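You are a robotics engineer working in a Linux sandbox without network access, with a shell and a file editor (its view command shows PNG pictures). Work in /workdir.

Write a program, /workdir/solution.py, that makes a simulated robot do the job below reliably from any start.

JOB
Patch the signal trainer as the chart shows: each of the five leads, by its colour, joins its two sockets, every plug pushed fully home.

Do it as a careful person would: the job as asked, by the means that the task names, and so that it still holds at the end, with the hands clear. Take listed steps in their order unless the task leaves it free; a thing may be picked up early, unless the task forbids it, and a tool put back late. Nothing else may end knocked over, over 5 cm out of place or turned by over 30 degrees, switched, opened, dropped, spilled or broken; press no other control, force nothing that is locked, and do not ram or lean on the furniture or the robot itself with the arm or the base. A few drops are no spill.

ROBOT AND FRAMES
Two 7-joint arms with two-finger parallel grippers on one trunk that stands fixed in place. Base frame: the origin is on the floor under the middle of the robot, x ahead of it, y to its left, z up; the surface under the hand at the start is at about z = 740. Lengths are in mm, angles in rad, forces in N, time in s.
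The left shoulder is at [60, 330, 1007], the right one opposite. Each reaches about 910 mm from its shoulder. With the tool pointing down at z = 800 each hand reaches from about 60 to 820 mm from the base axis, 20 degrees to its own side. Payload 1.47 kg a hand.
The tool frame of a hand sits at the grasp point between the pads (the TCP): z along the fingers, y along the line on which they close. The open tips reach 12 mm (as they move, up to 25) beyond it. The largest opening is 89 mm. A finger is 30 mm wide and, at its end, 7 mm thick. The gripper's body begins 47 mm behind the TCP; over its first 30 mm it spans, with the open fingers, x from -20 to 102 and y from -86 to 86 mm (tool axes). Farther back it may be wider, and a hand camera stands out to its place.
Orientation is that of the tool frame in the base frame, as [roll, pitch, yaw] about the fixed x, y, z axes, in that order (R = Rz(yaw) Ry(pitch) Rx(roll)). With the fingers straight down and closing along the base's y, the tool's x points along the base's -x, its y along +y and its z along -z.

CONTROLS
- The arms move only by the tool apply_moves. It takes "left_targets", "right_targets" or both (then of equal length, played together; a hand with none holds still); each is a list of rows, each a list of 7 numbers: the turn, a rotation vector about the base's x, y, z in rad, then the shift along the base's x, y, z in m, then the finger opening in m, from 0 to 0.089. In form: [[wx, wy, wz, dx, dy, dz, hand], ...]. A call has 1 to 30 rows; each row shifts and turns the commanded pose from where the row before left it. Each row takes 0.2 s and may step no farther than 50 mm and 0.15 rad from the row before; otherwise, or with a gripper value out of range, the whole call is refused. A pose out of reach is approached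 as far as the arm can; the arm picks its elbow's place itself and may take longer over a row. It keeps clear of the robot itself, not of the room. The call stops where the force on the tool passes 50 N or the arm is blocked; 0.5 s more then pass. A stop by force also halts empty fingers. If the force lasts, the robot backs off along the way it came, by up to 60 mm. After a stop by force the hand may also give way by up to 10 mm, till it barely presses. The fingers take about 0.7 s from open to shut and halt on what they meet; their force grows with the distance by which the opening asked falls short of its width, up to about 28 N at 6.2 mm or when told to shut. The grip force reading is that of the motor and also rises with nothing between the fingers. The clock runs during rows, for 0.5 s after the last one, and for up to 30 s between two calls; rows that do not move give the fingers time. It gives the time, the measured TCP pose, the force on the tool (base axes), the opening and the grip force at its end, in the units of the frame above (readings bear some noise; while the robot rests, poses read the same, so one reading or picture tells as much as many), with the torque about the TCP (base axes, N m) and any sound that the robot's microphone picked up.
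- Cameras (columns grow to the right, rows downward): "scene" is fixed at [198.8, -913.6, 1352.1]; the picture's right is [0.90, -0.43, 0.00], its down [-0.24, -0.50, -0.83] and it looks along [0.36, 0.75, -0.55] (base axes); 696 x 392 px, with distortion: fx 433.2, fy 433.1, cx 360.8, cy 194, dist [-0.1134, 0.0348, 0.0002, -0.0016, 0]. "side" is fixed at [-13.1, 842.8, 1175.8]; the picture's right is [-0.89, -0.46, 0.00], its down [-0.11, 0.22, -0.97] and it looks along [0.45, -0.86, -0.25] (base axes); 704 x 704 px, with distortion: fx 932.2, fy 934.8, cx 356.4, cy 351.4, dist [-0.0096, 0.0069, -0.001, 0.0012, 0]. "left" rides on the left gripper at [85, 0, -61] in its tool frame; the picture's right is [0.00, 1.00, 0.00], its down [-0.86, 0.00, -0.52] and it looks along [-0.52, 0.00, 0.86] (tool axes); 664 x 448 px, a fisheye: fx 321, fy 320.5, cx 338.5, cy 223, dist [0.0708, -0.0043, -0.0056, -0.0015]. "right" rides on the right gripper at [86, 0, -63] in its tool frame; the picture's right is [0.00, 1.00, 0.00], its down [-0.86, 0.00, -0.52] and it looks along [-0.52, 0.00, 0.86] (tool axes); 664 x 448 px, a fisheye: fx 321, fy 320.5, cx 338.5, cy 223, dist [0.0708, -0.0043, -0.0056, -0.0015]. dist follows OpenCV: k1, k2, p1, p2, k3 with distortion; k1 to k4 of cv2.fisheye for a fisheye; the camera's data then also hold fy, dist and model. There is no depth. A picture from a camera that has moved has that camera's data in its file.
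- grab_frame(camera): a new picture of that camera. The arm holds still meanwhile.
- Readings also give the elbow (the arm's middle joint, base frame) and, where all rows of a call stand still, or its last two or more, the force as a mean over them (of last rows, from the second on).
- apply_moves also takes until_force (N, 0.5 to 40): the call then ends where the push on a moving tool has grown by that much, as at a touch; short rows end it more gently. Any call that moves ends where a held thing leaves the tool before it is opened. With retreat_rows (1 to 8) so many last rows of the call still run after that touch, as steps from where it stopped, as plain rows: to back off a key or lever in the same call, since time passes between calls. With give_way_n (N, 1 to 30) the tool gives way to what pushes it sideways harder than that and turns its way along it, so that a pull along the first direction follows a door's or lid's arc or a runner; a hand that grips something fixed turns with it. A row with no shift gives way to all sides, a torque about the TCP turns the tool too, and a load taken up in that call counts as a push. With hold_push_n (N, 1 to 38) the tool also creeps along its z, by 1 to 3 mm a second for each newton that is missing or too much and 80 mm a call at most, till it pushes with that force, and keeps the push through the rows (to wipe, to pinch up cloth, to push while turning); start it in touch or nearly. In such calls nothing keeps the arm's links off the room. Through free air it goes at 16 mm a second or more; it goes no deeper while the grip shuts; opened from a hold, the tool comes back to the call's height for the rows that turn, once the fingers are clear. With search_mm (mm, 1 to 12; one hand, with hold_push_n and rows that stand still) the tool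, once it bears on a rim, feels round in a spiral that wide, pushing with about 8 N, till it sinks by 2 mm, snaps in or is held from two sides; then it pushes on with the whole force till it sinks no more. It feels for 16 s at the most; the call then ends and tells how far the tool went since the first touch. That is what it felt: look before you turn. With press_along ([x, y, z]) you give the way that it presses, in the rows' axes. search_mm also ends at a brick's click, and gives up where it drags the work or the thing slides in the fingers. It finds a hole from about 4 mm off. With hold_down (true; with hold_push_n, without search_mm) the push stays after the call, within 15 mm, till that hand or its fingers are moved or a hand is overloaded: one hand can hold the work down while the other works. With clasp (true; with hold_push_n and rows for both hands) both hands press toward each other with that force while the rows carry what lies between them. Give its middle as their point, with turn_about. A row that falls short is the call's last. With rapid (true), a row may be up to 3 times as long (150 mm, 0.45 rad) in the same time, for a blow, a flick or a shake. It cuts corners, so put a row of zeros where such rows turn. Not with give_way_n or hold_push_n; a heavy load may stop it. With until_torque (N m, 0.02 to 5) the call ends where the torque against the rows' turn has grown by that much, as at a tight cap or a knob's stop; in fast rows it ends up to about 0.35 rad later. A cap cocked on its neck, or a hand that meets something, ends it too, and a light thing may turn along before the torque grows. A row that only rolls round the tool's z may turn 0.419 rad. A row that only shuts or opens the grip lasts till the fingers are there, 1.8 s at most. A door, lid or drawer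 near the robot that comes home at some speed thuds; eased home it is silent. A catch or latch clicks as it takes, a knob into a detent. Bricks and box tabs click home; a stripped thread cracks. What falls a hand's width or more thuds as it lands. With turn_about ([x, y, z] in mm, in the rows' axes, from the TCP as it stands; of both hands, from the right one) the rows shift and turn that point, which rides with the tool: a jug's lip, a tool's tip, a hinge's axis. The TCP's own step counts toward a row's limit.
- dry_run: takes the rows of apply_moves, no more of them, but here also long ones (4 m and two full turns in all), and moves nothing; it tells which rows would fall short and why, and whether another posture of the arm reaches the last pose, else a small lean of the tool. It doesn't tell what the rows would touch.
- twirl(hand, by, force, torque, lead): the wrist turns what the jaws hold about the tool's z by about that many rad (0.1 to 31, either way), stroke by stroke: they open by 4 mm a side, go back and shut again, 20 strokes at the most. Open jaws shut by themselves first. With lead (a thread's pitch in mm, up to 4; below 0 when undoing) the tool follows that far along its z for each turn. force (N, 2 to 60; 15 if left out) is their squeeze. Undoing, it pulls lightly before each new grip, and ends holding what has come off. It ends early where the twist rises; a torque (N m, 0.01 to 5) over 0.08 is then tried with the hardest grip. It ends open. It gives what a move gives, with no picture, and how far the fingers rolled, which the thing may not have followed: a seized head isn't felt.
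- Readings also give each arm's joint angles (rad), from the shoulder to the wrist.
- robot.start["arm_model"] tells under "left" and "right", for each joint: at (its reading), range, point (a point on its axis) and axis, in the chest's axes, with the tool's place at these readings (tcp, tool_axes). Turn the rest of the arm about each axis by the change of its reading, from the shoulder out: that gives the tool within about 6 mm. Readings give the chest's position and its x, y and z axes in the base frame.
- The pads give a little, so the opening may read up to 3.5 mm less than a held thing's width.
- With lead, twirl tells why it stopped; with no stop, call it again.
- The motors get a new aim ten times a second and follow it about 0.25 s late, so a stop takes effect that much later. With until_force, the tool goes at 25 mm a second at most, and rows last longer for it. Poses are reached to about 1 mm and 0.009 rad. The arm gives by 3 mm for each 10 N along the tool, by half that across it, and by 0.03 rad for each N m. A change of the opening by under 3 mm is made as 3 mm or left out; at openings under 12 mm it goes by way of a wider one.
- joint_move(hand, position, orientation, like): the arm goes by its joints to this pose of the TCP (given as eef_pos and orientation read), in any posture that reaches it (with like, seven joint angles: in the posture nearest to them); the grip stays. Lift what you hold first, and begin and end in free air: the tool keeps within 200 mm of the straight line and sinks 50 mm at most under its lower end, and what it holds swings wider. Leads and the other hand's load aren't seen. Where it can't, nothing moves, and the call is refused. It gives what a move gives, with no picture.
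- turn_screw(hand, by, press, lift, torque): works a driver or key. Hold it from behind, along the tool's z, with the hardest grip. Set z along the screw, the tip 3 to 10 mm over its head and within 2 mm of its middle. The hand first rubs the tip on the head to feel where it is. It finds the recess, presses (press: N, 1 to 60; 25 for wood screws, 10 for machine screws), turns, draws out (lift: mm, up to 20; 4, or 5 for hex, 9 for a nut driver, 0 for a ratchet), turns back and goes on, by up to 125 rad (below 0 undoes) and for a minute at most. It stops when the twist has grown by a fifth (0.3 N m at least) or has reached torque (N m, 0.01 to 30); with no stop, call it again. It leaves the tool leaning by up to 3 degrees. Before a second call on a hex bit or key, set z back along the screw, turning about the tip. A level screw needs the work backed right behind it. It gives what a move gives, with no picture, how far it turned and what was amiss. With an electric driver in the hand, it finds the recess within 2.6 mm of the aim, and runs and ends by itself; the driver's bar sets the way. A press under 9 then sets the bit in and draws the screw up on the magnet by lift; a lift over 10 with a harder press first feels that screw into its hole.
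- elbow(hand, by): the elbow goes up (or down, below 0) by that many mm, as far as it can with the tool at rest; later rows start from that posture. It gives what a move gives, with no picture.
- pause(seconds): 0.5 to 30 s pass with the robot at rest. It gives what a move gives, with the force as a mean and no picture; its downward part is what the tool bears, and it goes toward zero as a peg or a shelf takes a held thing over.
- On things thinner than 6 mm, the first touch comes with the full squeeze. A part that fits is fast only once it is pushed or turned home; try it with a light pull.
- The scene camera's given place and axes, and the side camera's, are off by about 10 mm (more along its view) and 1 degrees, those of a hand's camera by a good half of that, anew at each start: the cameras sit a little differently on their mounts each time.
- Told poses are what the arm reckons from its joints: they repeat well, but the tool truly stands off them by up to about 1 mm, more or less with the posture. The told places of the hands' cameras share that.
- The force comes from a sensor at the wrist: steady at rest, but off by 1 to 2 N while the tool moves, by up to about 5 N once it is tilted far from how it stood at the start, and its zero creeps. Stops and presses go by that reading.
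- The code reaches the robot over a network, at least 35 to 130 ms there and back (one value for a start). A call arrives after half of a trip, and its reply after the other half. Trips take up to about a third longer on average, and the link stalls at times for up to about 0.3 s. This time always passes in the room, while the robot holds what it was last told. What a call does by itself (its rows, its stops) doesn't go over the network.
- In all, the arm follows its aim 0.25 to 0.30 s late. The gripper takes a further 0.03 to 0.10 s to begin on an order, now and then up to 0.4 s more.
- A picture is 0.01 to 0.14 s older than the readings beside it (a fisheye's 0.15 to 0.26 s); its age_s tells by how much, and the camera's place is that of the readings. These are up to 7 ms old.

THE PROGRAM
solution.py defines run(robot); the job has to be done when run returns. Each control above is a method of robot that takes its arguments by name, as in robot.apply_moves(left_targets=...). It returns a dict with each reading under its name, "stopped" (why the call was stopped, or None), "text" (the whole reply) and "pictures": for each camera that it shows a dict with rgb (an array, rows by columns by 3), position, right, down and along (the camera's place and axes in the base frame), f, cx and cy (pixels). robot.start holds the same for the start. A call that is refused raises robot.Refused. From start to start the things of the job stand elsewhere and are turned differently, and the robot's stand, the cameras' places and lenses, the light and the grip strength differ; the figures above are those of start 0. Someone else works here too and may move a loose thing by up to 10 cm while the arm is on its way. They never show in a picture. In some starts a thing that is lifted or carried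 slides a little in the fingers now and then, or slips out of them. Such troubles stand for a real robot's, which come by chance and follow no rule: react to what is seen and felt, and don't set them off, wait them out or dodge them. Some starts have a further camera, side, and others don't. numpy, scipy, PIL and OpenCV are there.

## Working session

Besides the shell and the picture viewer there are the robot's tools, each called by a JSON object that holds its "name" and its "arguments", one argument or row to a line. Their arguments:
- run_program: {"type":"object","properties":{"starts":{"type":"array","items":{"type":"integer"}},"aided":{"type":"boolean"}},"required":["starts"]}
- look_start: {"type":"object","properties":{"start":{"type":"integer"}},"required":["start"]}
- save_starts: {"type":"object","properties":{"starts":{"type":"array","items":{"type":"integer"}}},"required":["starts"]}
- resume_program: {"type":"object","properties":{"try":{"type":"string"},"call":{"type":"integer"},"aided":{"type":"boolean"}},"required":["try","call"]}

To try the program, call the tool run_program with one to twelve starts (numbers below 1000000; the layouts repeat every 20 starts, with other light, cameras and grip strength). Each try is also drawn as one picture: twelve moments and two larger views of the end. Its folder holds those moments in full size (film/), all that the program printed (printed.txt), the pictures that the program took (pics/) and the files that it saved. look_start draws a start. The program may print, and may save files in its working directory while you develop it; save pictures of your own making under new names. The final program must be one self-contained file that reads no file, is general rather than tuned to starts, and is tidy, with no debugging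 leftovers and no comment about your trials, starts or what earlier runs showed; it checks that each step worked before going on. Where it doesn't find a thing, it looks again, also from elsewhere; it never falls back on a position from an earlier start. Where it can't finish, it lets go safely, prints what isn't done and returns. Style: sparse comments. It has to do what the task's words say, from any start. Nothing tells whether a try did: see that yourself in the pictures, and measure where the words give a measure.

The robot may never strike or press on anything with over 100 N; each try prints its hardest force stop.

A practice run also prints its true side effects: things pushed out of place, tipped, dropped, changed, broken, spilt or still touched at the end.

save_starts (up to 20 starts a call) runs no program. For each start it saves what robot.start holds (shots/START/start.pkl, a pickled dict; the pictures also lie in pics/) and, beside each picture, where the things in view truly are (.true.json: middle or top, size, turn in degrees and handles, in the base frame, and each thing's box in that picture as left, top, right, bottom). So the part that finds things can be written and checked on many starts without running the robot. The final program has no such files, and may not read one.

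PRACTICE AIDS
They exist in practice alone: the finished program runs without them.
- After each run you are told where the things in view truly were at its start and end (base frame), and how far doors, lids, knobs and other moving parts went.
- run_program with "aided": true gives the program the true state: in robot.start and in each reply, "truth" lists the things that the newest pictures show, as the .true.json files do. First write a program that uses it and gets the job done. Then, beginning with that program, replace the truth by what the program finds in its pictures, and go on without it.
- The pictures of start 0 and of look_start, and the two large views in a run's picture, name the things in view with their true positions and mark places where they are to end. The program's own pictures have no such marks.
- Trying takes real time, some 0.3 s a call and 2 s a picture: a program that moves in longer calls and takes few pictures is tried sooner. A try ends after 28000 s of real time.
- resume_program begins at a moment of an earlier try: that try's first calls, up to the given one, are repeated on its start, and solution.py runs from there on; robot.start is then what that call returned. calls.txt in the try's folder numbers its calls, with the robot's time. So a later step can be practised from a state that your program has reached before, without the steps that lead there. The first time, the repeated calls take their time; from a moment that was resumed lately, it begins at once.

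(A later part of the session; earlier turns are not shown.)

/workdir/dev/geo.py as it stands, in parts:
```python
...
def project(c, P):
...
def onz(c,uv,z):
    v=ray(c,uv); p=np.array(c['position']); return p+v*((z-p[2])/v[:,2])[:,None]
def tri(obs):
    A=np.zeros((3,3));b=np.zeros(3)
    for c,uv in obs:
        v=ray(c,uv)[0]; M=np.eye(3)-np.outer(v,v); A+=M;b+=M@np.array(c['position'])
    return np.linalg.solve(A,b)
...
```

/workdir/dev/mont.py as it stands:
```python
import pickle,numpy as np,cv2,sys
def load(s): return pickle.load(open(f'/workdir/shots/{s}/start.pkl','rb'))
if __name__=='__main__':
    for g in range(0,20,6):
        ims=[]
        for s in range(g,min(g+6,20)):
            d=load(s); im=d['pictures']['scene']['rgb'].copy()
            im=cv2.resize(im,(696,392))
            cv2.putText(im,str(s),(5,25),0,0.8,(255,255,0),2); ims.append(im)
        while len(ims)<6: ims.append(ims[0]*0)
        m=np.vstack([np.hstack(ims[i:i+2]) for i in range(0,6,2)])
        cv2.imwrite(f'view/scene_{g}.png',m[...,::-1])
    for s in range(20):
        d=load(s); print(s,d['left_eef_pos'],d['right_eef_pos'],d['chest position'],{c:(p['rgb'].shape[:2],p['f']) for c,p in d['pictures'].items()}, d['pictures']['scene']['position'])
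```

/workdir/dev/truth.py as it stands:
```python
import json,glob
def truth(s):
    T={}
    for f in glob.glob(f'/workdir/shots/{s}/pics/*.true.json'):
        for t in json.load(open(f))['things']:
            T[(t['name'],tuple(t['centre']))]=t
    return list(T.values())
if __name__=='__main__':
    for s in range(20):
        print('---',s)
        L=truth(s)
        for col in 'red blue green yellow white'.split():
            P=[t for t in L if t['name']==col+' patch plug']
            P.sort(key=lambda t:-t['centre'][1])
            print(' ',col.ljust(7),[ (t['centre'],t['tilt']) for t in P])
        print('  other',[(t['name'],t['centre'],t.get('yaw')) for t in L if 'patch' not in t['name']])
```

View /workdir/runs/003_start0/film.png

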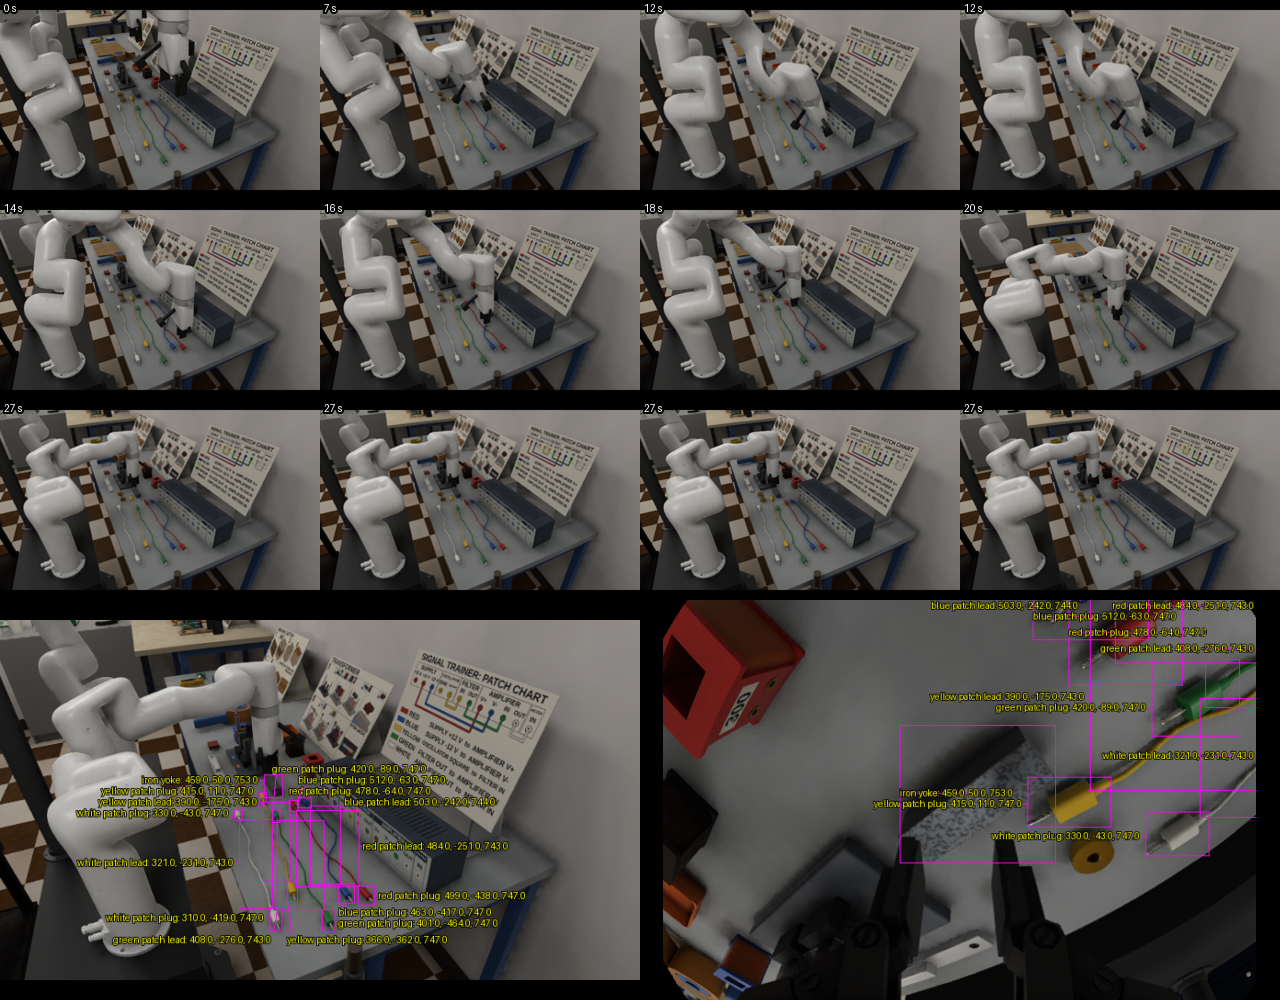

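```bash
cd /workdir; cat > dev/m.py <<'E'
import sys,cv2,numpy as np
# m.py out cols scale [rot] files...
out,cols,sc=sys.argv[1],int(sys.argv[2]),float(sys.argv[3]); fs=sys.argv[4:]
ims=[]
for f in fs:
    im=cv2.imread(f)
    if 'right' in f.split('/')[-1] or 'left' in f.split('/')[-1]: im=im[::-1,::-1].copy()
    im=cv2.resize(im,None,fx=sc,fy=sc,interpolation=cv2.INTER_CUBIC if sc>1 else cv2.INTER_AREA)
    cv2.putText(im,f.split('/')[-1][:-4],(5,18),0,0.55,(0,255,255),1); ims.append(im)
H=max(i.shape[0] for i in ims);W=max(i.shape[1] for i in ims)
ims=[cv2.copyMakeBorder(i,0,H-i.shape[0],0,W-i.shape[1],0) for i in ims]
while len(ims)%cols: ims.append(ims[0]*0)
cv2.imwrite(out,np.vstack([np.hstack(ims[i:i+cols]) for i in range(0,len(ims),cols)]))
E
P=runs/003_start0/pics; python3 dev/m.py view/a.png 2 1.2 $P/{003,006,008,010,013,015}_right.png;  python3 dev/m.py view/b.png 2 1.1 $P/{019,023}_right.png $P/{017,025}_side.png
```

```text
(no output)
```

View /workdir/view/a.png

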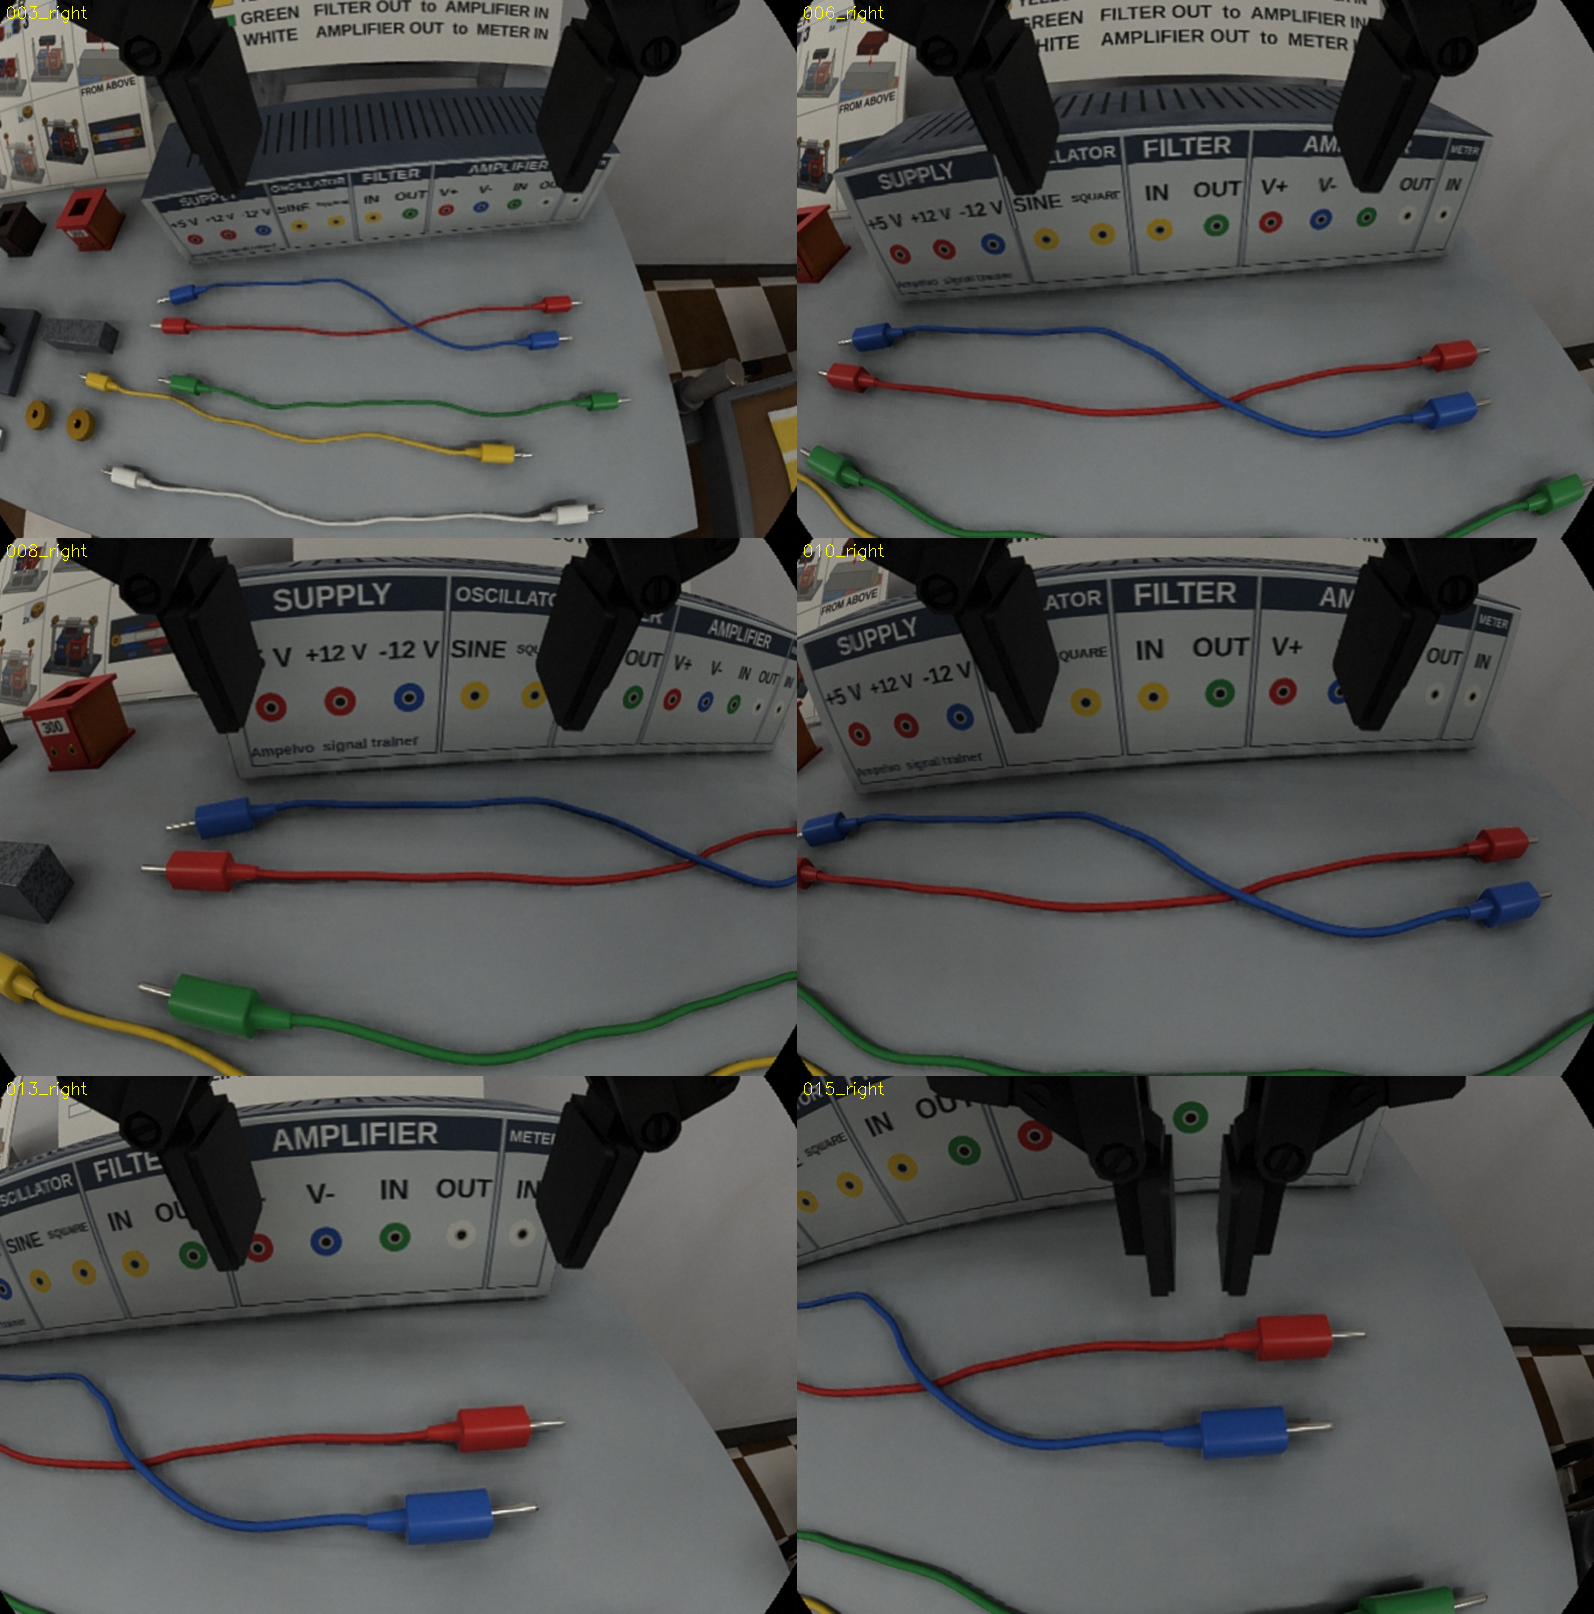

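View /workdir/view/b.png

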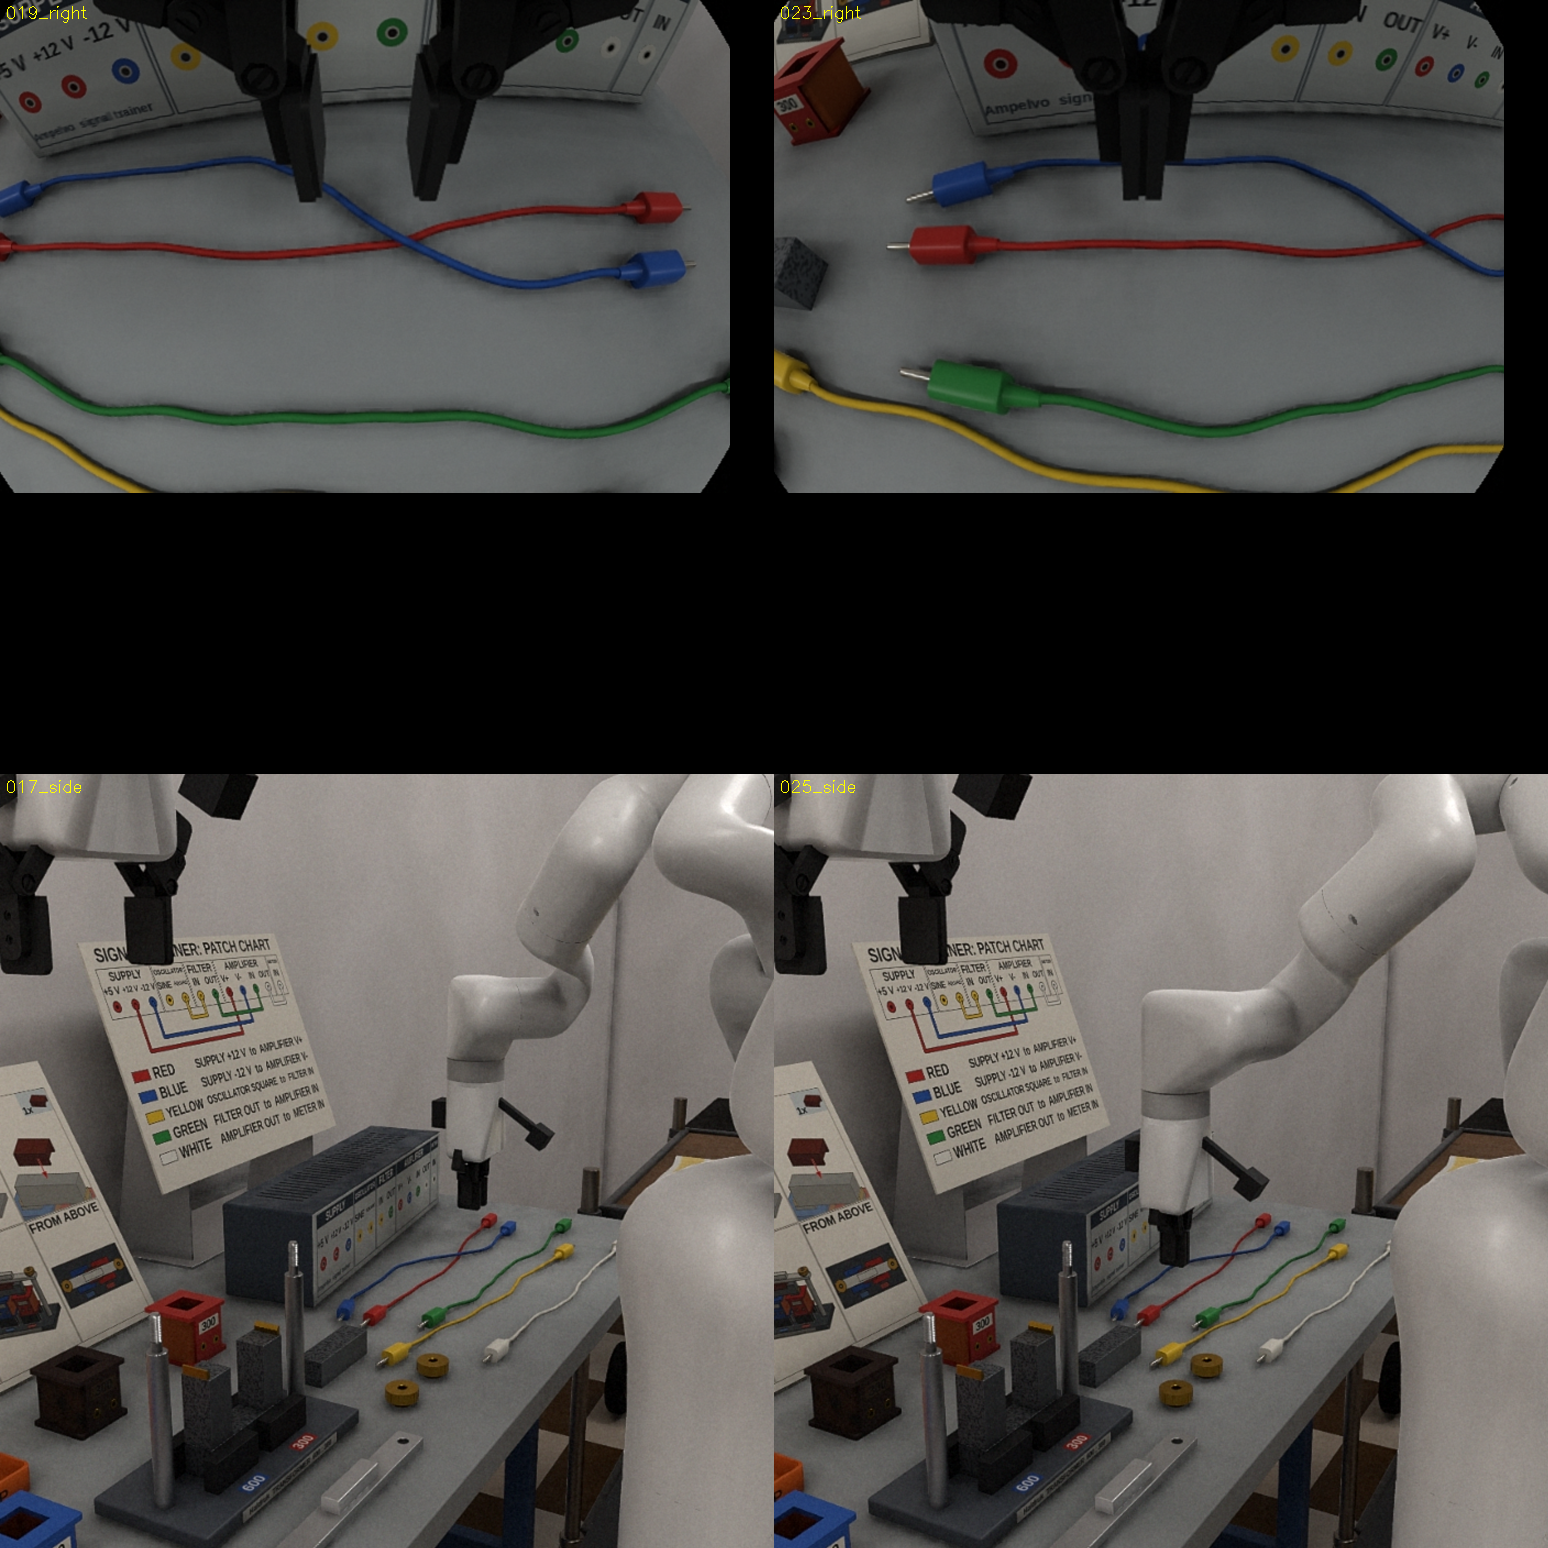

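```bash
cd /workdir; cat > dev/ba0.py <<'E'
import sys; sys.path.insert(0,'dev')
from geo import *
from scipy.optimize import least_squares
import scipy.ndimage as ni
log=pickle.load(open('runs/003_start0/log.pkl','rb'))
V=[(r,q['pictures']['right']) for r,q in log if 'right' in q['pictures']]
def holes(c):
    g=c['rgb'].astype(np.float32).max(2)
    L=ni.gaussian_laplace(g,1.8)*1.8**2
    m=(L==ni.maximum_filter(L,7))&(L>12)
    out=[]
    for y,x in zip(*np.nonzero(m)):
        if 2<x<660 and 2<y<445:
            dx=0.5*(L[y,x-1]-L[y,x+1])/(L[y,x-1]-2*L[y,x]+L[y,x+1]); dy=0.5*(L[y-1,x]-L[y+1,x])/(L[y-1,x]-2*L[y,x]+L[y+1,x])
            out.append((x+dx,y+dy))
    return np.array(out)
# manual picks in montage coords (rotated 180, x1.2)
M={0:{0:(195,239),1:(228,235),2:(263,230),3:(299,226),4:(336,221),5:(373,217),6:(410,213),7:(446,210),8:(481,207),9:(514,204),10:(546,202),11:(576,200)},
1:{0:(900,254),1:(944,249),2:(993,244),3:(1046,239),4:(1102,234),5:(1160,229),6:(1216,225),7:(1270,222),8:(1320,219),9:(1366,217),10:(1407,215),11:(1443,214)},
2:{0:(271,707),1:(340,701),2:(409,697),3:(474,695),6:(633,697),7:(672,699),8:(705,702),9:(734,704),10:(758,707),11:(779,709)},
3:{0:(859,734),1:(906,725),2:(960,716),4:(1086,702),5:(1153,697),6:(1220,693),7:(1283,691),10:(1434,693),11:(1473,696)},
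4:{3:(40,1281),4:(84,1272),5:(135,1263),6:(193,1255),8:(326,1241),9:(395,1237),10:(461,1234),11:(522,1233)},
5:{3:(806,1202),4:(849,1184),5:(902,1167),6:(964,1151),7:(1035,1136),9:(1190,1117)}}
obs=[]
for v,m in M.items():
    H=holes(V[v][1])
    for k,(x,y) in m.items():
        u=np.array([663-((x%797)+.5)/1.2+.5,447-((y%538)+.5)/1.2+.5]); d=np.linalg.norm(H-u,axis=1)
        if d.min()<2.5: obs.append((v,k,H[d.argmin()]))
print(len(obs))
def cam(v,x):
    r,c=V[v]; c=dict(c); R=Rot.from_euler('xyz',r['right_orientation']).as_matrix()
    c['position']=c['position']+R@x[:3]; D=R@Rot.from_rotvec(x[3:6]).as_matrix()@R.T
    for k in('right','down','along'): c[k]=D@c[k]
    return c
S0=np.array([tri([(V[v][1],u) for v,kk,u in obs if kk==k]) for k in range(12)])
def res(x): return np.concatenate([project(cam(v,x),x[6:].reshape(-1,3)[k])[0]-u for v,k,u in obs]+[x[:3]/50])
s=least_squares(res,np.r_[np.zeros(6),S0.ravel()]); print(s.x[:3],np.degrees(s.x[3:6]),np.sqrt(np.mean(s.fun**2)))
S=s.x[6:].reshape(-1,3); print(S.round(2)); print(np.linalg.norm(np.diff(S,axis=0),axis=1).round(2))
for r,c in V[:8]:
    R=Rot.from_euler('xyz',r['right_orientation']).as_matrix(); print((R.T@(c['position']-r['right_eef_pos'])).round(2),(R.T@c['along']).round(4),(R.T@c['right']).round(4))
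pickle.dump([cam(v,s.x) for v in range(len(V))],open('dev/cams0.pkl','wb'))
E
python3 dev/ba0.py
python3 - <<'E'
import sys; sys.path.insert(0,'dev')
from geo import *
from mont import load
# rectify the chart in each layout by feature matching against one view
ref=load(0)['pictures']['side']['rgb']
q=np.float32([(72,153),(246,145),(306,322),(146,381)]); W,H=400,300
M=cv2.getPerspectiveTransform(q,np.float32([(0,0),(W,0),(W,H),(0,H)])); T=cv2.warpPerspective(ref,M,(W,H))
sift=cv2.SIFT_create(); k0,d0=sift.detectAndCompute(cv2.cvtColor(T,cv2.COLOR_RGB2GRAY),None)
ims=[]
for s in range(20):
    best=(0,T*0)
    for cam in('scene','side'):
        im=cv2.resize(load(s)['pictures'][cam]['rgb'],None,fx=2,fy=2,interpolation=cv2.INTER_CUBIC); k,d=sift.detectAndCompute(cv2.cvtColor(im,cv2.COLOR_RGB2GRAY),None)
        m=[a for a,b in cv2.BFMatcher().knnMatch(d0,d,k=2) if a.distance<.8*b.distance]
        if len(m)<8: continue
        Hh,inl=cv2.findHomography(np.float32([k[a.trainIdx].pt for a in m]),np.float32([k0[a.queryIdx].pt for a in m]),cv2.RANSAC,4)
        if Hh is not None and inl.sum()>best[0]: best=(inl.sum(),cv2.warpPerspective(im,Hh,(W,H)))
    im=cv2.resize(best[1],(320,240),interpolation=cv2.INTER_AREA); cv2.putText(im,str(s),(2,235),0,.6,(255,0,255),2); ims.append(im)
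cv2.imwrite('view/a.png',np.vstack([np.hstack(ims[i:i+5]) for i in range(0,20,5)])[...,::-1])
E
```

```text
57
[ -1.55498734 -12.22977092  -3.03540403] [-0.44883895 -0.99738974  0.41113122] 0.3565572892173313
[[ 554.91 -101.89  789.22]
 [ 558.87 -136.9   789.4 ]
 [ 563.75 -171.04  788.98]
 [ 568.6  -205.88  788.44]
 [ 572.76 -240.65  788.54]
 [ 577.26 -275.29  788.56]
 [ 580.99 -310.13  788.76]
 [ 586.06 -345.29  788.23]
 [ 589.59 -379.97  788.4 ]
 [ 593.74 -414.84  788.6 ]
 [ 598.95 -449.83  788.25]
 [ 602.56 -484.33  788.55]]
[35.23 34.49 35.18 35.01 34.94 35.04 35.52 34.87 35.11 35.37 34.7 ]
[ 86.4   -0.16 -62.8 ] [-0.5172  0.0015  0.8559] [ 1.4e-03  1.0e+00 -9.0e-04]
[ 8.613e+01 -3.000e-02 -6.294e+01] [-5.172e-01 -8.000e-04  8.558e-01] [-4.e-04  1.e+00  7.e-04]
[ 86.11   0.14 -62.4 ] [-0.5175  0.0012  0.8557] [-3.0e-04  1.0e+00 -1.6e-03]
[ 8.620e+01  6.000e-02 -6.275e+01] [-5.176e-01  5.000e-04  8.555e-01] [ 7.e-04  1.e+00 -2.e-04]
[ 86.09   0.26 -63.04] [-5.180e-01  2.000e-04  8.553e-01] [8.e-04 1.e+00 3.e-04]
[ 8.62e+01  7.00e-02 -6.30e+01] [-5.184e-01  4.000e-04  8.552e-01] [ 6.e-04  1.e+00 -1.e-04]
[ 8.597e+01  7.000e-02 -6.307e+01] [-5.166e-01  6.000e-04  8.562e-01] [ 5.e-04  1.e+00 -4.e-04]
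[ 86.18  -0.36 -62.77] [-5.165e-01 -3.000e-04  8.562e-01] [3.e-04 1.e+00 5.e-04]
```

View /workdir/view/a.png

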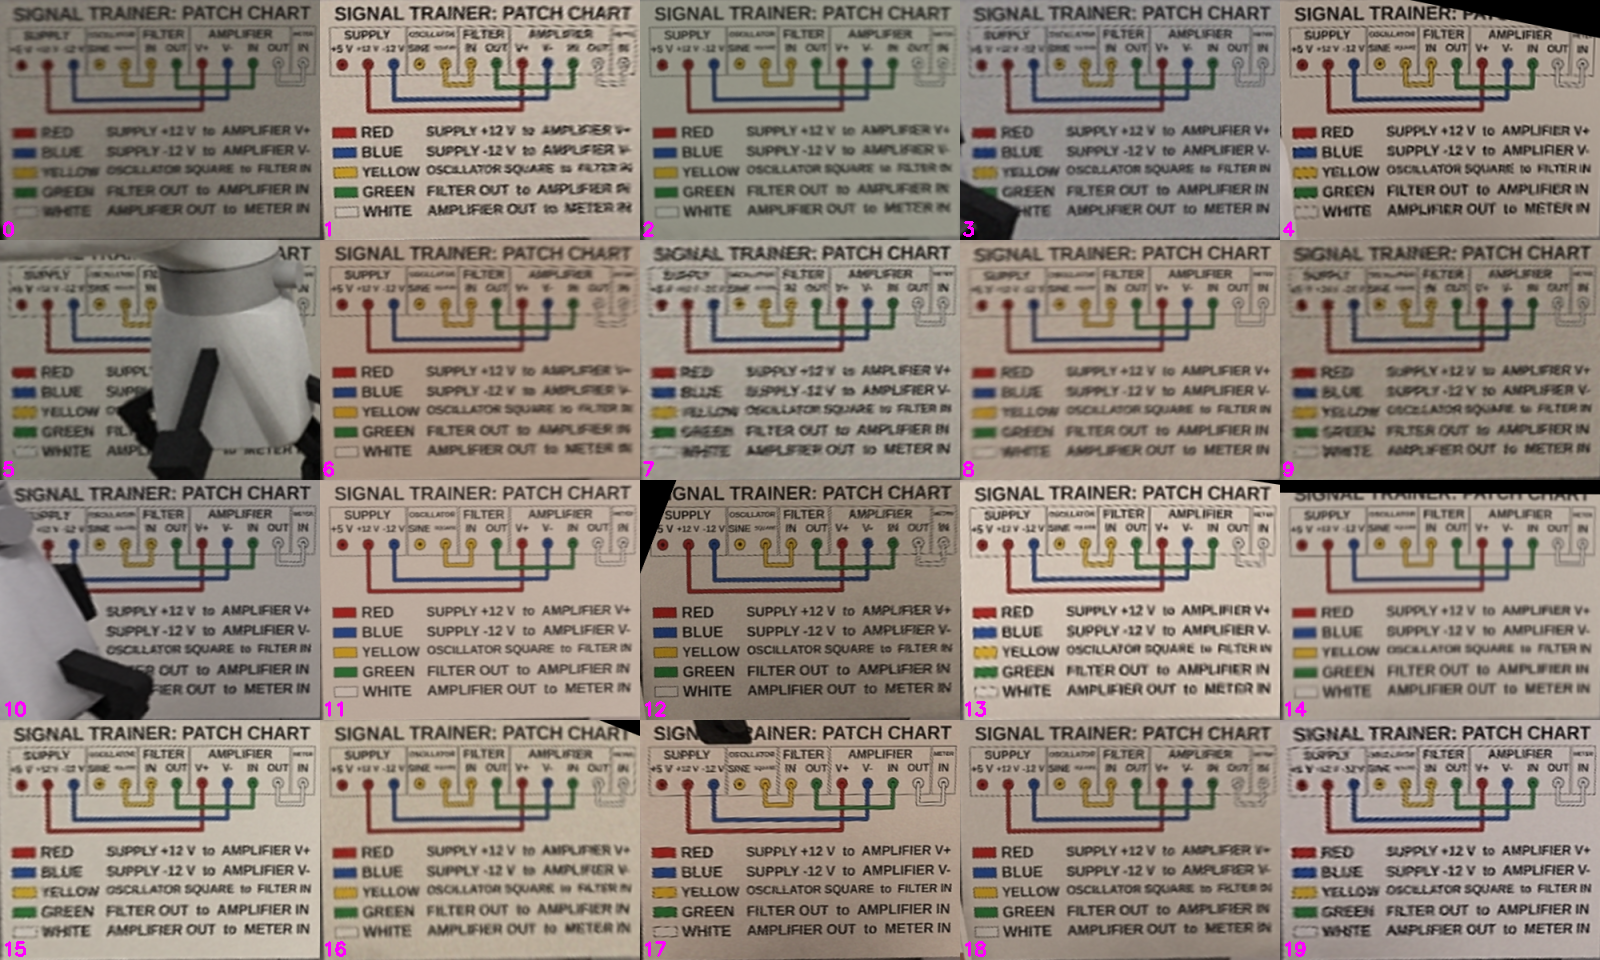

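```bash
cd /workdir; cat > dev/panel0.py <<'E'
import sys; sys.path.insert(0,'/workdir/dev')
from geo import *
from mont import load
from truth import truth
RINGS='red red blue yellow yellow yellow green red blue green white white'.split()
HUE=dict(red=0,yellow=46,green=130,blue=220)
def classes(rgb):
    im=rgb.astype(np.float32); g=im.reshape(-1,3); mx=g.max(1); mn=g.min(1)
    w=np.median((g/ (g.mean(1,keepdims=True)+1))[(mx>70)&(mn>0.65*mx)],0)
    hsv=cv2.cvtColor(im/w/255,cv2.COLOR_RGB2HSV)
    return {c:(np.abs((hsv[...,0]-h+180)%360-180)<(14 if c in('red','yellow') else 30))&(hsv[...,1]>0.3)&(hsv[...,2]>0.15) for c,h in HUE.items()}
def find(c):
    pts=[];col=[]
    for k,m in classes(c['rgb']).items():
        n,lab,st,ce=cv2.connectedComponentsWithStats(m.astype(np.uint8))
        for i in range(1,n):
            if 6<st[i,4]<400: pts.append(ce[i]);col.append(k)
    P=onz(c,pts,785)[:,:2]; col=np.array(col); same=col[:,None]==np.array(RINGS)[None]
    best=(0,)
    for i in range(len(P)):
      for j in range(len(P)):
        d=P[j]-P[i]; L=np.linalg.norm(d)
        if d[1]>-0.8*L or L<60 or L>340: continue
        for a in np.nonzero(same[i])[0]:
          for b in np.nonzero(same[j])[0]:
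            if b>a and abs(L/(b-a)/35-1)<.1:
                S=P[i]+np.outer(np.arange(12)-a,d/(b-a)); D=np.linalg.norm(P[:,None]-S,axis=2)+99*~same
                sc=np.clip(1-(D.min(0)/8)**2,0,1).sum()
                if sc>best[0]: best=(sc,S)
    return best
if __name__=='__main__':
  out={}
  for s in range(20):
    d=load(s); b=max((find(d['pictures'][h]) for h in('right','left')),key=lambda b:b[0]); S=b[1]
    u=(S[0]-S[11]); sc=np.linalg.norm(u)/385; u/=np.linalg.norm(u); n=np.array([u[1],-u[0]]); c=S.mean(0); out[s]=(c,n)
    near=sorted((round((c-np.array(t['centre'][:2]))@n),round((np.array(t['centre'][:2])-c)@u),t['name'][:3]) for t in truth(s) if 'plug' in t['name'])
    print(s,round(b[0],1),c.round(),'yaw',np.degrees(np.arctan2(n[1],n[0])).round(1),'scale',sc.round(3),near[:3],near[-1])
  pickle.dump(out,open('/workdir/dev/panels.pkl','wb'))
E
python3 dev/panel0.py
```

```text
0 10.0 [ 569. -285.] yaw 7.6 scale 0.985 [(27, 227, 'blu'), (61, 231, 'red'), (90, -143, 'red')] (274, -99, 'whi')
1 9.6 [ 565. -195.] yaw 4.7 scale 0.985 [(38, 159, 'red'), (75, -215, 'red'), (99, 176, 'blu')] (240, -131, 'whi')
2 8.9 [ 710. -205.] yaw -8.1 scale 1.023 [(57, -228, 'red'), (100, 146, 'red'), (140, -214, 'blu')] (300, 125, 'whi')
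3 10.0 [ 680. -245.] yaw 3.9 scale 1.041 [(-4, 281, 'red'), (102, -79, 'red'), (103, 189, 'blu')] (287, -142, 'whi')
4 7.0 [ 554. -176.] yaw -4.5 scale 1.005 [(66, 194, 'red'), (86, -182, 'red'), (143, -208, 'blu')] (287, -263, 'whi')
5 10.0 [ 624. -196.] yaw 0.1 scale 0.999 [(41, 234, 'red'), (71, 118, 'blu'), (83, -139, 'red')] (324, 204, 'whi')
6 10.0 [ 606. -225.] yaw -10.1 scale 1.009 [(43, -176, 'red'), (80, -174, 'blu'), (105, 195, 'red')] (273, 156, 'whi')
7 10.0 [ 570. -342.] yaw 5.9 scale 0.999 [(66, -147, 'red'), (66, 229, 'red'), (98, 262, 'blu')] (271, -87, 'whi')
8 8.0 [ 662. -309.] yaw 0.9 scale 1.021 [(36, 259, 'red'), (52, 186, 'blu'), (60, -116, 'red')] (292, -183, 'whi')
9 9.0 [ 660. -217.] yaw 5.0 scale 1.01 [(66, 177, 'red'), (72, -199, 'red'), (96, 205, 'blu')] (275, -163, 'whi')
10 9.5 [ 569. -250.] yaw -2.8 scale 1.017 [(62, 176, 'red'), (65, 293, 'blu'), (86, -82, 'blu')] (336, 251, 'whi')
11 9.5 [ 678. -193.] yaw -4.3 scale 0.998 [(60, 191, 'red'), (61, -186, 'red'), (105, 169, 'blu')] (286, 171, 'whi')
12 9.8 [ 605. -249.] yaw 1.0 scale 0.972 [(22, 170, 'red'), (28, -206, 'red'), (107, -155, 'blu')] (280, -138, 'whi')
13 9.9 [ 554. -200.] yaw -0.6 scale 0.991 [(-6, 108, 'red'), (25, -160, 'gre'), (51, 211, 'blu')] (253, 221, 'whi')
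14 8.9 [ 610. -251.] yaw -1.8 scale 0.976 [(80, -119, 'blu'), (95, 305, 'red'), (126, -58, 'red')] (303, 265, 'whi')
15 9.5 [ 715. -237.] yaw 2.1 scale 1.049 [(79, -256, 'red'), (83, 233, 'blu'), (114, -140, 'blu')] (322, -202, 'whi')
16 8.9 [ 642. -364.] yaw -2.9 scale 0.986 [(10, 180, 'blu'), (57, 262, 'red'), (78, -188, 'blu')] (268, 212, 'whi')
17 7.5 [ 531. -266.] yaw -6.0 scale 1.01 [(67, -243, 'blu'), (70, -129, 'red'), (98, 246, 'red')] (306, 260, 'whi')
18 9.7 [ 608. -212.] yaw 1.3 scale 1.031 [(48, -143, 'blu'), (74, 232, 'blu'), (98, 138, 'red')] (297, -192, 'whi')
19 9.9 [ 572. -210.] yaw 8.1 scale 0.962 [(16, 281, 'red'), (27, 139, 'blu'), (80, -89, 'red')] (262, -155, 'whi')
```

```bash
cd /workdir; cat > dev/core.py <<'E'
import cv2
import numpy as np
from scipy import ndimage
from scipy.optimize import least_squares
from scipy.spatial.transform import Rotation

RINGS = 'red red blue yellow yellow yellow green red blue green white white'.split()
CHART = {'red': (1, 7), 'blue': (2, 8), 'yellow': (4, 5), 'green': (6, 9), 'white': (10, 11)}
HUES = {'red': (0, 16), 'yellow': (46, 14), 'green': (130, 35), 'blue': (220, 25)}
TABLE = 740.0
PITCH = 35.0
SOCKET_Z = 785.0
UP = np.array([0.0, 0.0, 1.0])


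def unit(v):
    return v / np.linalg.norm(v, axis=-1, keepdims=True)


def wrap(a):
    return (a + np.pi) % (2 * np.pi) - np.pi


def heading(yaw):
    return np.array([np.cos(yaw), np.sin(yaw), 0.0])


def tool_axes(yaw, pitch=0.0, roll=0.0):
    """Fingers down, the camera looking toward yaw; pitch leans the hand back, roll to its right."""
    return Rotation.from_euler('ZXY', [yaw, roll, -pitch]).as_matrix() @ np.diag([-1.0, 1.0, -1.0])


class View:
    def __init__(self, picture, mount=np.zeros(6)):
        self.rgb = picture['rgb']
        self.told_at = np.array(picture['position'], float)
        self.told_axes = np.array([picture[k] for k in ('right', 'down', 'along')], float).T
        self.K = np.array([[picture['f'], 0, picture['cx']], [0, picture['fy'], picture['cy']], [0, 0, 1.0]])
        self.dist = np.array(picture['dist'], float)
        self.set_mount(mount)
        self._hsv = None

    def set_mount(self, mount):
        self.at = self.told_at + self.told_axes @ mount[:3]
        self.axes = self.told_axes @ Rotation.from_rotvec(mount[3:]).as_matrix()

    def project(self, points):
        p = (np.asarray(points, float) - self.at) @ self.axes
        r = np.hypot(p[..., 0], p[..., 1]) + 1e-9
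        a = np.minimum(np.arctan2(r, p[..., 2]), 1.4)
        scale = a * np.polyval([*self.dist[::-1], 1.0], a * a) / r
        return p[..., :2] * scale[..., None] * np.diag(self.K)[:2] + self.K[:2, 2]

    def rays(self, pixels):
        q = (np.asarray(pixels, float) - self.K[:2, 2]) / np.diag(self.K)[:2]
        r = np.linalg.norm(q, axis=-1, keepdims=True) + 1e-9
        a = r.copy()
        for _ in range(8):
            a = r / np.polyval([*self.dist[::-1], 1.0], a * a)
        return np.concatenate([q / r * np.sin(a), np.cos(a)], -1) @ self.axes.T

    def on_plane(self, pixels, point, normal=UP):
        d = self.rays(pixels)
        return self.at + d * (((point - self.at) @ normal) / (d @ normal))[..., None]

    @property
    def hsv(self):
        if self._hsv is None:
            im = cv2.GaussianBlur(self.rgb.astype(np.float32), (0, 0), 0.6)
            px = im[::4, ::4].reshape(-1, 3)
            px = px[(px.max(1) > 50) & (px.min(1) > 0.65 * px.max(1))]
            cast = np.median(px / px.mean(1, keepdims=True), 0).astype(np.float32)
            self._hsv = cv2.cvtColor(im / cast / 255, cv2.COLOR_RGB2HSV)
        return self._hsv

    def tinted(self, colour, least=0.3):
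        hue, span = HUES[colour]
        h, s, v = np.moveaxis(self.hsv, 2, 0)
        return (np.abs((h - hue + 180) % 360 - 180) < span) & (s > least) & (v > 0.12)

    def holes(self, sigma):
        """Sub-pixel centres of small dark spots."""
        g = np.log(self.hsv[..., 2] + 0.08)
        xx, yy, xy = (ndimage.gaussian_filter(g, sigma, order=o) for o in ((0, 2), (2, 0), (1, 1)))
        spot = np.sqrt(np.clip(xx * yy - xy * xy, 0, None)) * sigma ** 2 * (xx > 0)
        y, x = np.nonzero(((spot == ndimage.maximum_filter(spot, 7)) & (spot > 0.06))[2:-2, 2:-2])
        y, x = y + 2, x + 2
        mid = spot[y, x]
        shift = [(a - b) / (2 * (a + b - 2 * mid)) for a, b in
                 ((spot[y, x - 1], spot[y, x + 1]), (spot[y - 1, x], spot[y + 1, x]))]
        return np.stack([x + shift[0], y + shift[1]], 1), mid


class Panel:
    def __init__(self, middle, yaw):
        self.middle, self.yaw = np.array(middle, float), yaw
        self.inward, self.left = heading(yaw), heading(yaw + np.pi / 2)
        self.sockets = self.middle + np.outer(5.5 - np.arange(12), self.left) * PITCH


def ring_blobs(view):
    pixels, colours = [], []
    for colour in HUES:
        _, _, stats, centres = cv2.connectedComponentsWithStats(view.tinted(colour).astype(np.uint8))
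        for (_, _, w, h, area), centre in zip(stats[1:], centres[1:]):
            if area > 8 and max(w, h) < 50:
                pixels.append(centre)
                colours.append(colour)
    return np.reshape(pixels, (-1, 2)), np.array(colours)


def find_panel(view):
    """The row of coloured rings, as (panel, {socket: pixel}), or None."""
    pixels, colours = ring_blobs(view)
    if len(pixels) < 6:
        return None
    spots = view.on_plane(pixels, SOCKET_Z * UP)[:, :2]
    same = colours[:, None] == np.array(RINGS)
    pairs = np.argwhere(same)
    best, found = 5.0, None
    for i, a in pairs:
        for j, b in pairs[pairs[:, 1] > a + 2]:
            step = (spots[j] - spots[i]) / (b - a)
            if abs(np.hypot(*step) / PITCH - 1) > 0.15 or step[1] > -0.6 * PITCH:
                continue
            row = spots[i] + np.outer(np.arange(12) - a, step)
            gap = np.linalg.norm(spots[:, None] - row, axis=2) + 99 * ~same
            score = np.clip(1 - (gap.min(0) / 7) ** 2, 0, 1).sum()
            if score > best:
                panel = Panel([*row.mean(0), SOCKET_Z], np.arctan2(step[0], -step[1]))
                best, found = score, (panel, {k: pixels[gap[:, k].argmin()] for k in range(12) if gap[:, k].min() < 6})
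    return found


def match_holes(view, panel, reach):
    """{socket: pixel} for the holes that show within reach (mm) of where the panel puts them."""
    out, cache = {}, {}
    for k, socket in enumerate(panel.sockets):
        pixel = view.project(socket)
        scale = view.K[0, 0] / np.linalg.norm(socket - view.at)
        sigma = round(2 * max(1.2, 1.35 * scale)) / 2
        if sigma not in cache:
            cache[sigma] = view.holes(sigma)
        spots, strength = cache[sigma]
        near = np.linalg.norm(spots - pixel, axis=1) < reach * scale
        if near.any():
            out[k] = spots[near][strength[near].argmax()]
    return out


def adjust(sightings, mount, panel):
    """Fits the camera's mount and the panel's pose to the sockets seen in several views."""
    def misfit(x):
        sockets, out = Panel(x[6:9], x[9]).sockets, [x[:3] / 20, x[3:6] / 0.03]
        for view, seen in sightings:
            view.set_mount(x[:6])
            out.append((view.project(sockets[list(seen)]) - np.array(list(seen.values()))).ravel())
        return np.concatenate(out)
    fit = least_squares(misfit, np.r_[mount, panel.middle, panel.yaw], loss='soft_l1', f_scale=0.7, x_scale='jac')
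    return fit.x[:6], Panel(fit.x[6:9], fit.x[9]), np.median(np.abs(misfit(fit.x)[6:]))


class Hand:
    def __init__(self, robot, side):
        self.robot, self.side, self.opening = robot, side, 89.0
        self.mount = np.zeros(6)
        self.note(robot.start)

    def note(self, reply):
        self.reply = reply
        self.at = np.array(reply[self.side + '_eef_pos'])
        self.axes = Rotation.from_euler('xyz', reply[self.side + '_orientation']).as_matrix()
        self.joints = np.array(reply[self.side + '_joint angles'])
        self.width = reply[self.side + '_grip_width']
        self.force = np.array(reply.get(self.side + '_mean force', reply[self.side + '_wrist_force']))
        return reply

    def play(self, rows, **options):
        for i in range(0, len(rows), 30):
            reply = self.note(self.robot.apply_moves(**{self.side + '_targets': rows[i:i + 30]}, **options))
            if reply['stopped']:
                break
        return reply

    def rows(self, turn, shift, step=40.0):
        n = int(max(1, np.ceil(np.linalg.norm(shift) / step), np.ceil(np.linalg.norm(turn) / 0.14)))
        return [[*map(float, np.r_[turn, np.array(shift) / 1000] / n), self.opening / 1000]] * n

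    def still(self, n=2):
        return [[0.0] * 6 + [self.opening / 1000]] * n

    def move(self, at=None, axes=None, step=40.0, rest=2, **options):
        turn = np.zeros(3) if axes is None else Rotation.from_matrix(axes @ self.axes.T).as_rotvec()
        shift = np.zeros(3) if at is None else at - self.at
        return self.play(self.rows(turn, shift, step) + self.still(rest), **options)

    def spin(self, angle):
        return self.play(self.rows(angle * UP, np.zeros(3)) + self.still(1))

    def grip(self, opening):
        self.opening = opening
        return self.play(self.still(3))

    def look(self):
        return View(self.robot.grab_frame(camera=self.side)['pictures'][self.side], self.mount)
E
cat > solution.py <<'E'
import sys, pickle, time
sys.path.insert(0,'/workdir/dev')
from core import *
D=np.radians
def run(robot):
    t0=time.time()
    L=Hand(robot,'left'); H=Hand(robot,'right'); log=[]
    def snap(tag):
        v=H.look(); log.append((tag,v,H.at,H.axes,H.width)); print(tag,H.at,H.joints,H.reply['right_elbow'],H.reply['stopped']); return v
    L.move(np.array([400,250,1130.]))
    v=snap('start'); panel,seen=find_panel(v); print(panel.middle,panel.yaw,list(seen))
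    S=[]
    for along,back,z,yaw,pitch,roll in [(-60,130,960,15,0,0),(-150,110,860,45,0,0),(-150,90,860,15,20,0),(-20,90,860,15,15,20),(-20,90,860,25,0,-20),(80,90,850,50,10,0),(-170,120,900,80,0,0)]:
        H.move(panel.middle*[1,1,0]+along*panel.left-back*panel.inward+z*UP,tool_axes(panel.yaw+D(yaw),D(pitch),D(roll)),rest=3)
        v=snap('cal'); f=find_panel(v)
        if f: S.append((v,f[1])); print(f[0].middle,list(f[1]))
    mount,panel,e=adjust(S,np.zeros(6),panel); print(mount[:3],np.degrees(mount[3:]),panel.middle,np.degrees(panel.yaw),e)
    S=[(v,match_holes(v,panel,2)) for v,_ in S]
    mount,panel,e=adjust(S,mount,panel); print(mount[:3],np.degrees(mount[3:]),panel.middle,np.degrees(panel.yaw),e,[len(s) for _,s in S])
    H.move(panel.middle*[1,1,0]-100*panel.left-170*panel.inward+900*UP,tool_axes(D(30),D(-15)))
    for g in (89,24,14,0):
        H.grip(g); snap('fingers')
    pickle.dump((log,mount,panel),open('log.pkl','wb')); print(time.time()-t0)
E
```

```text
(no output)
```

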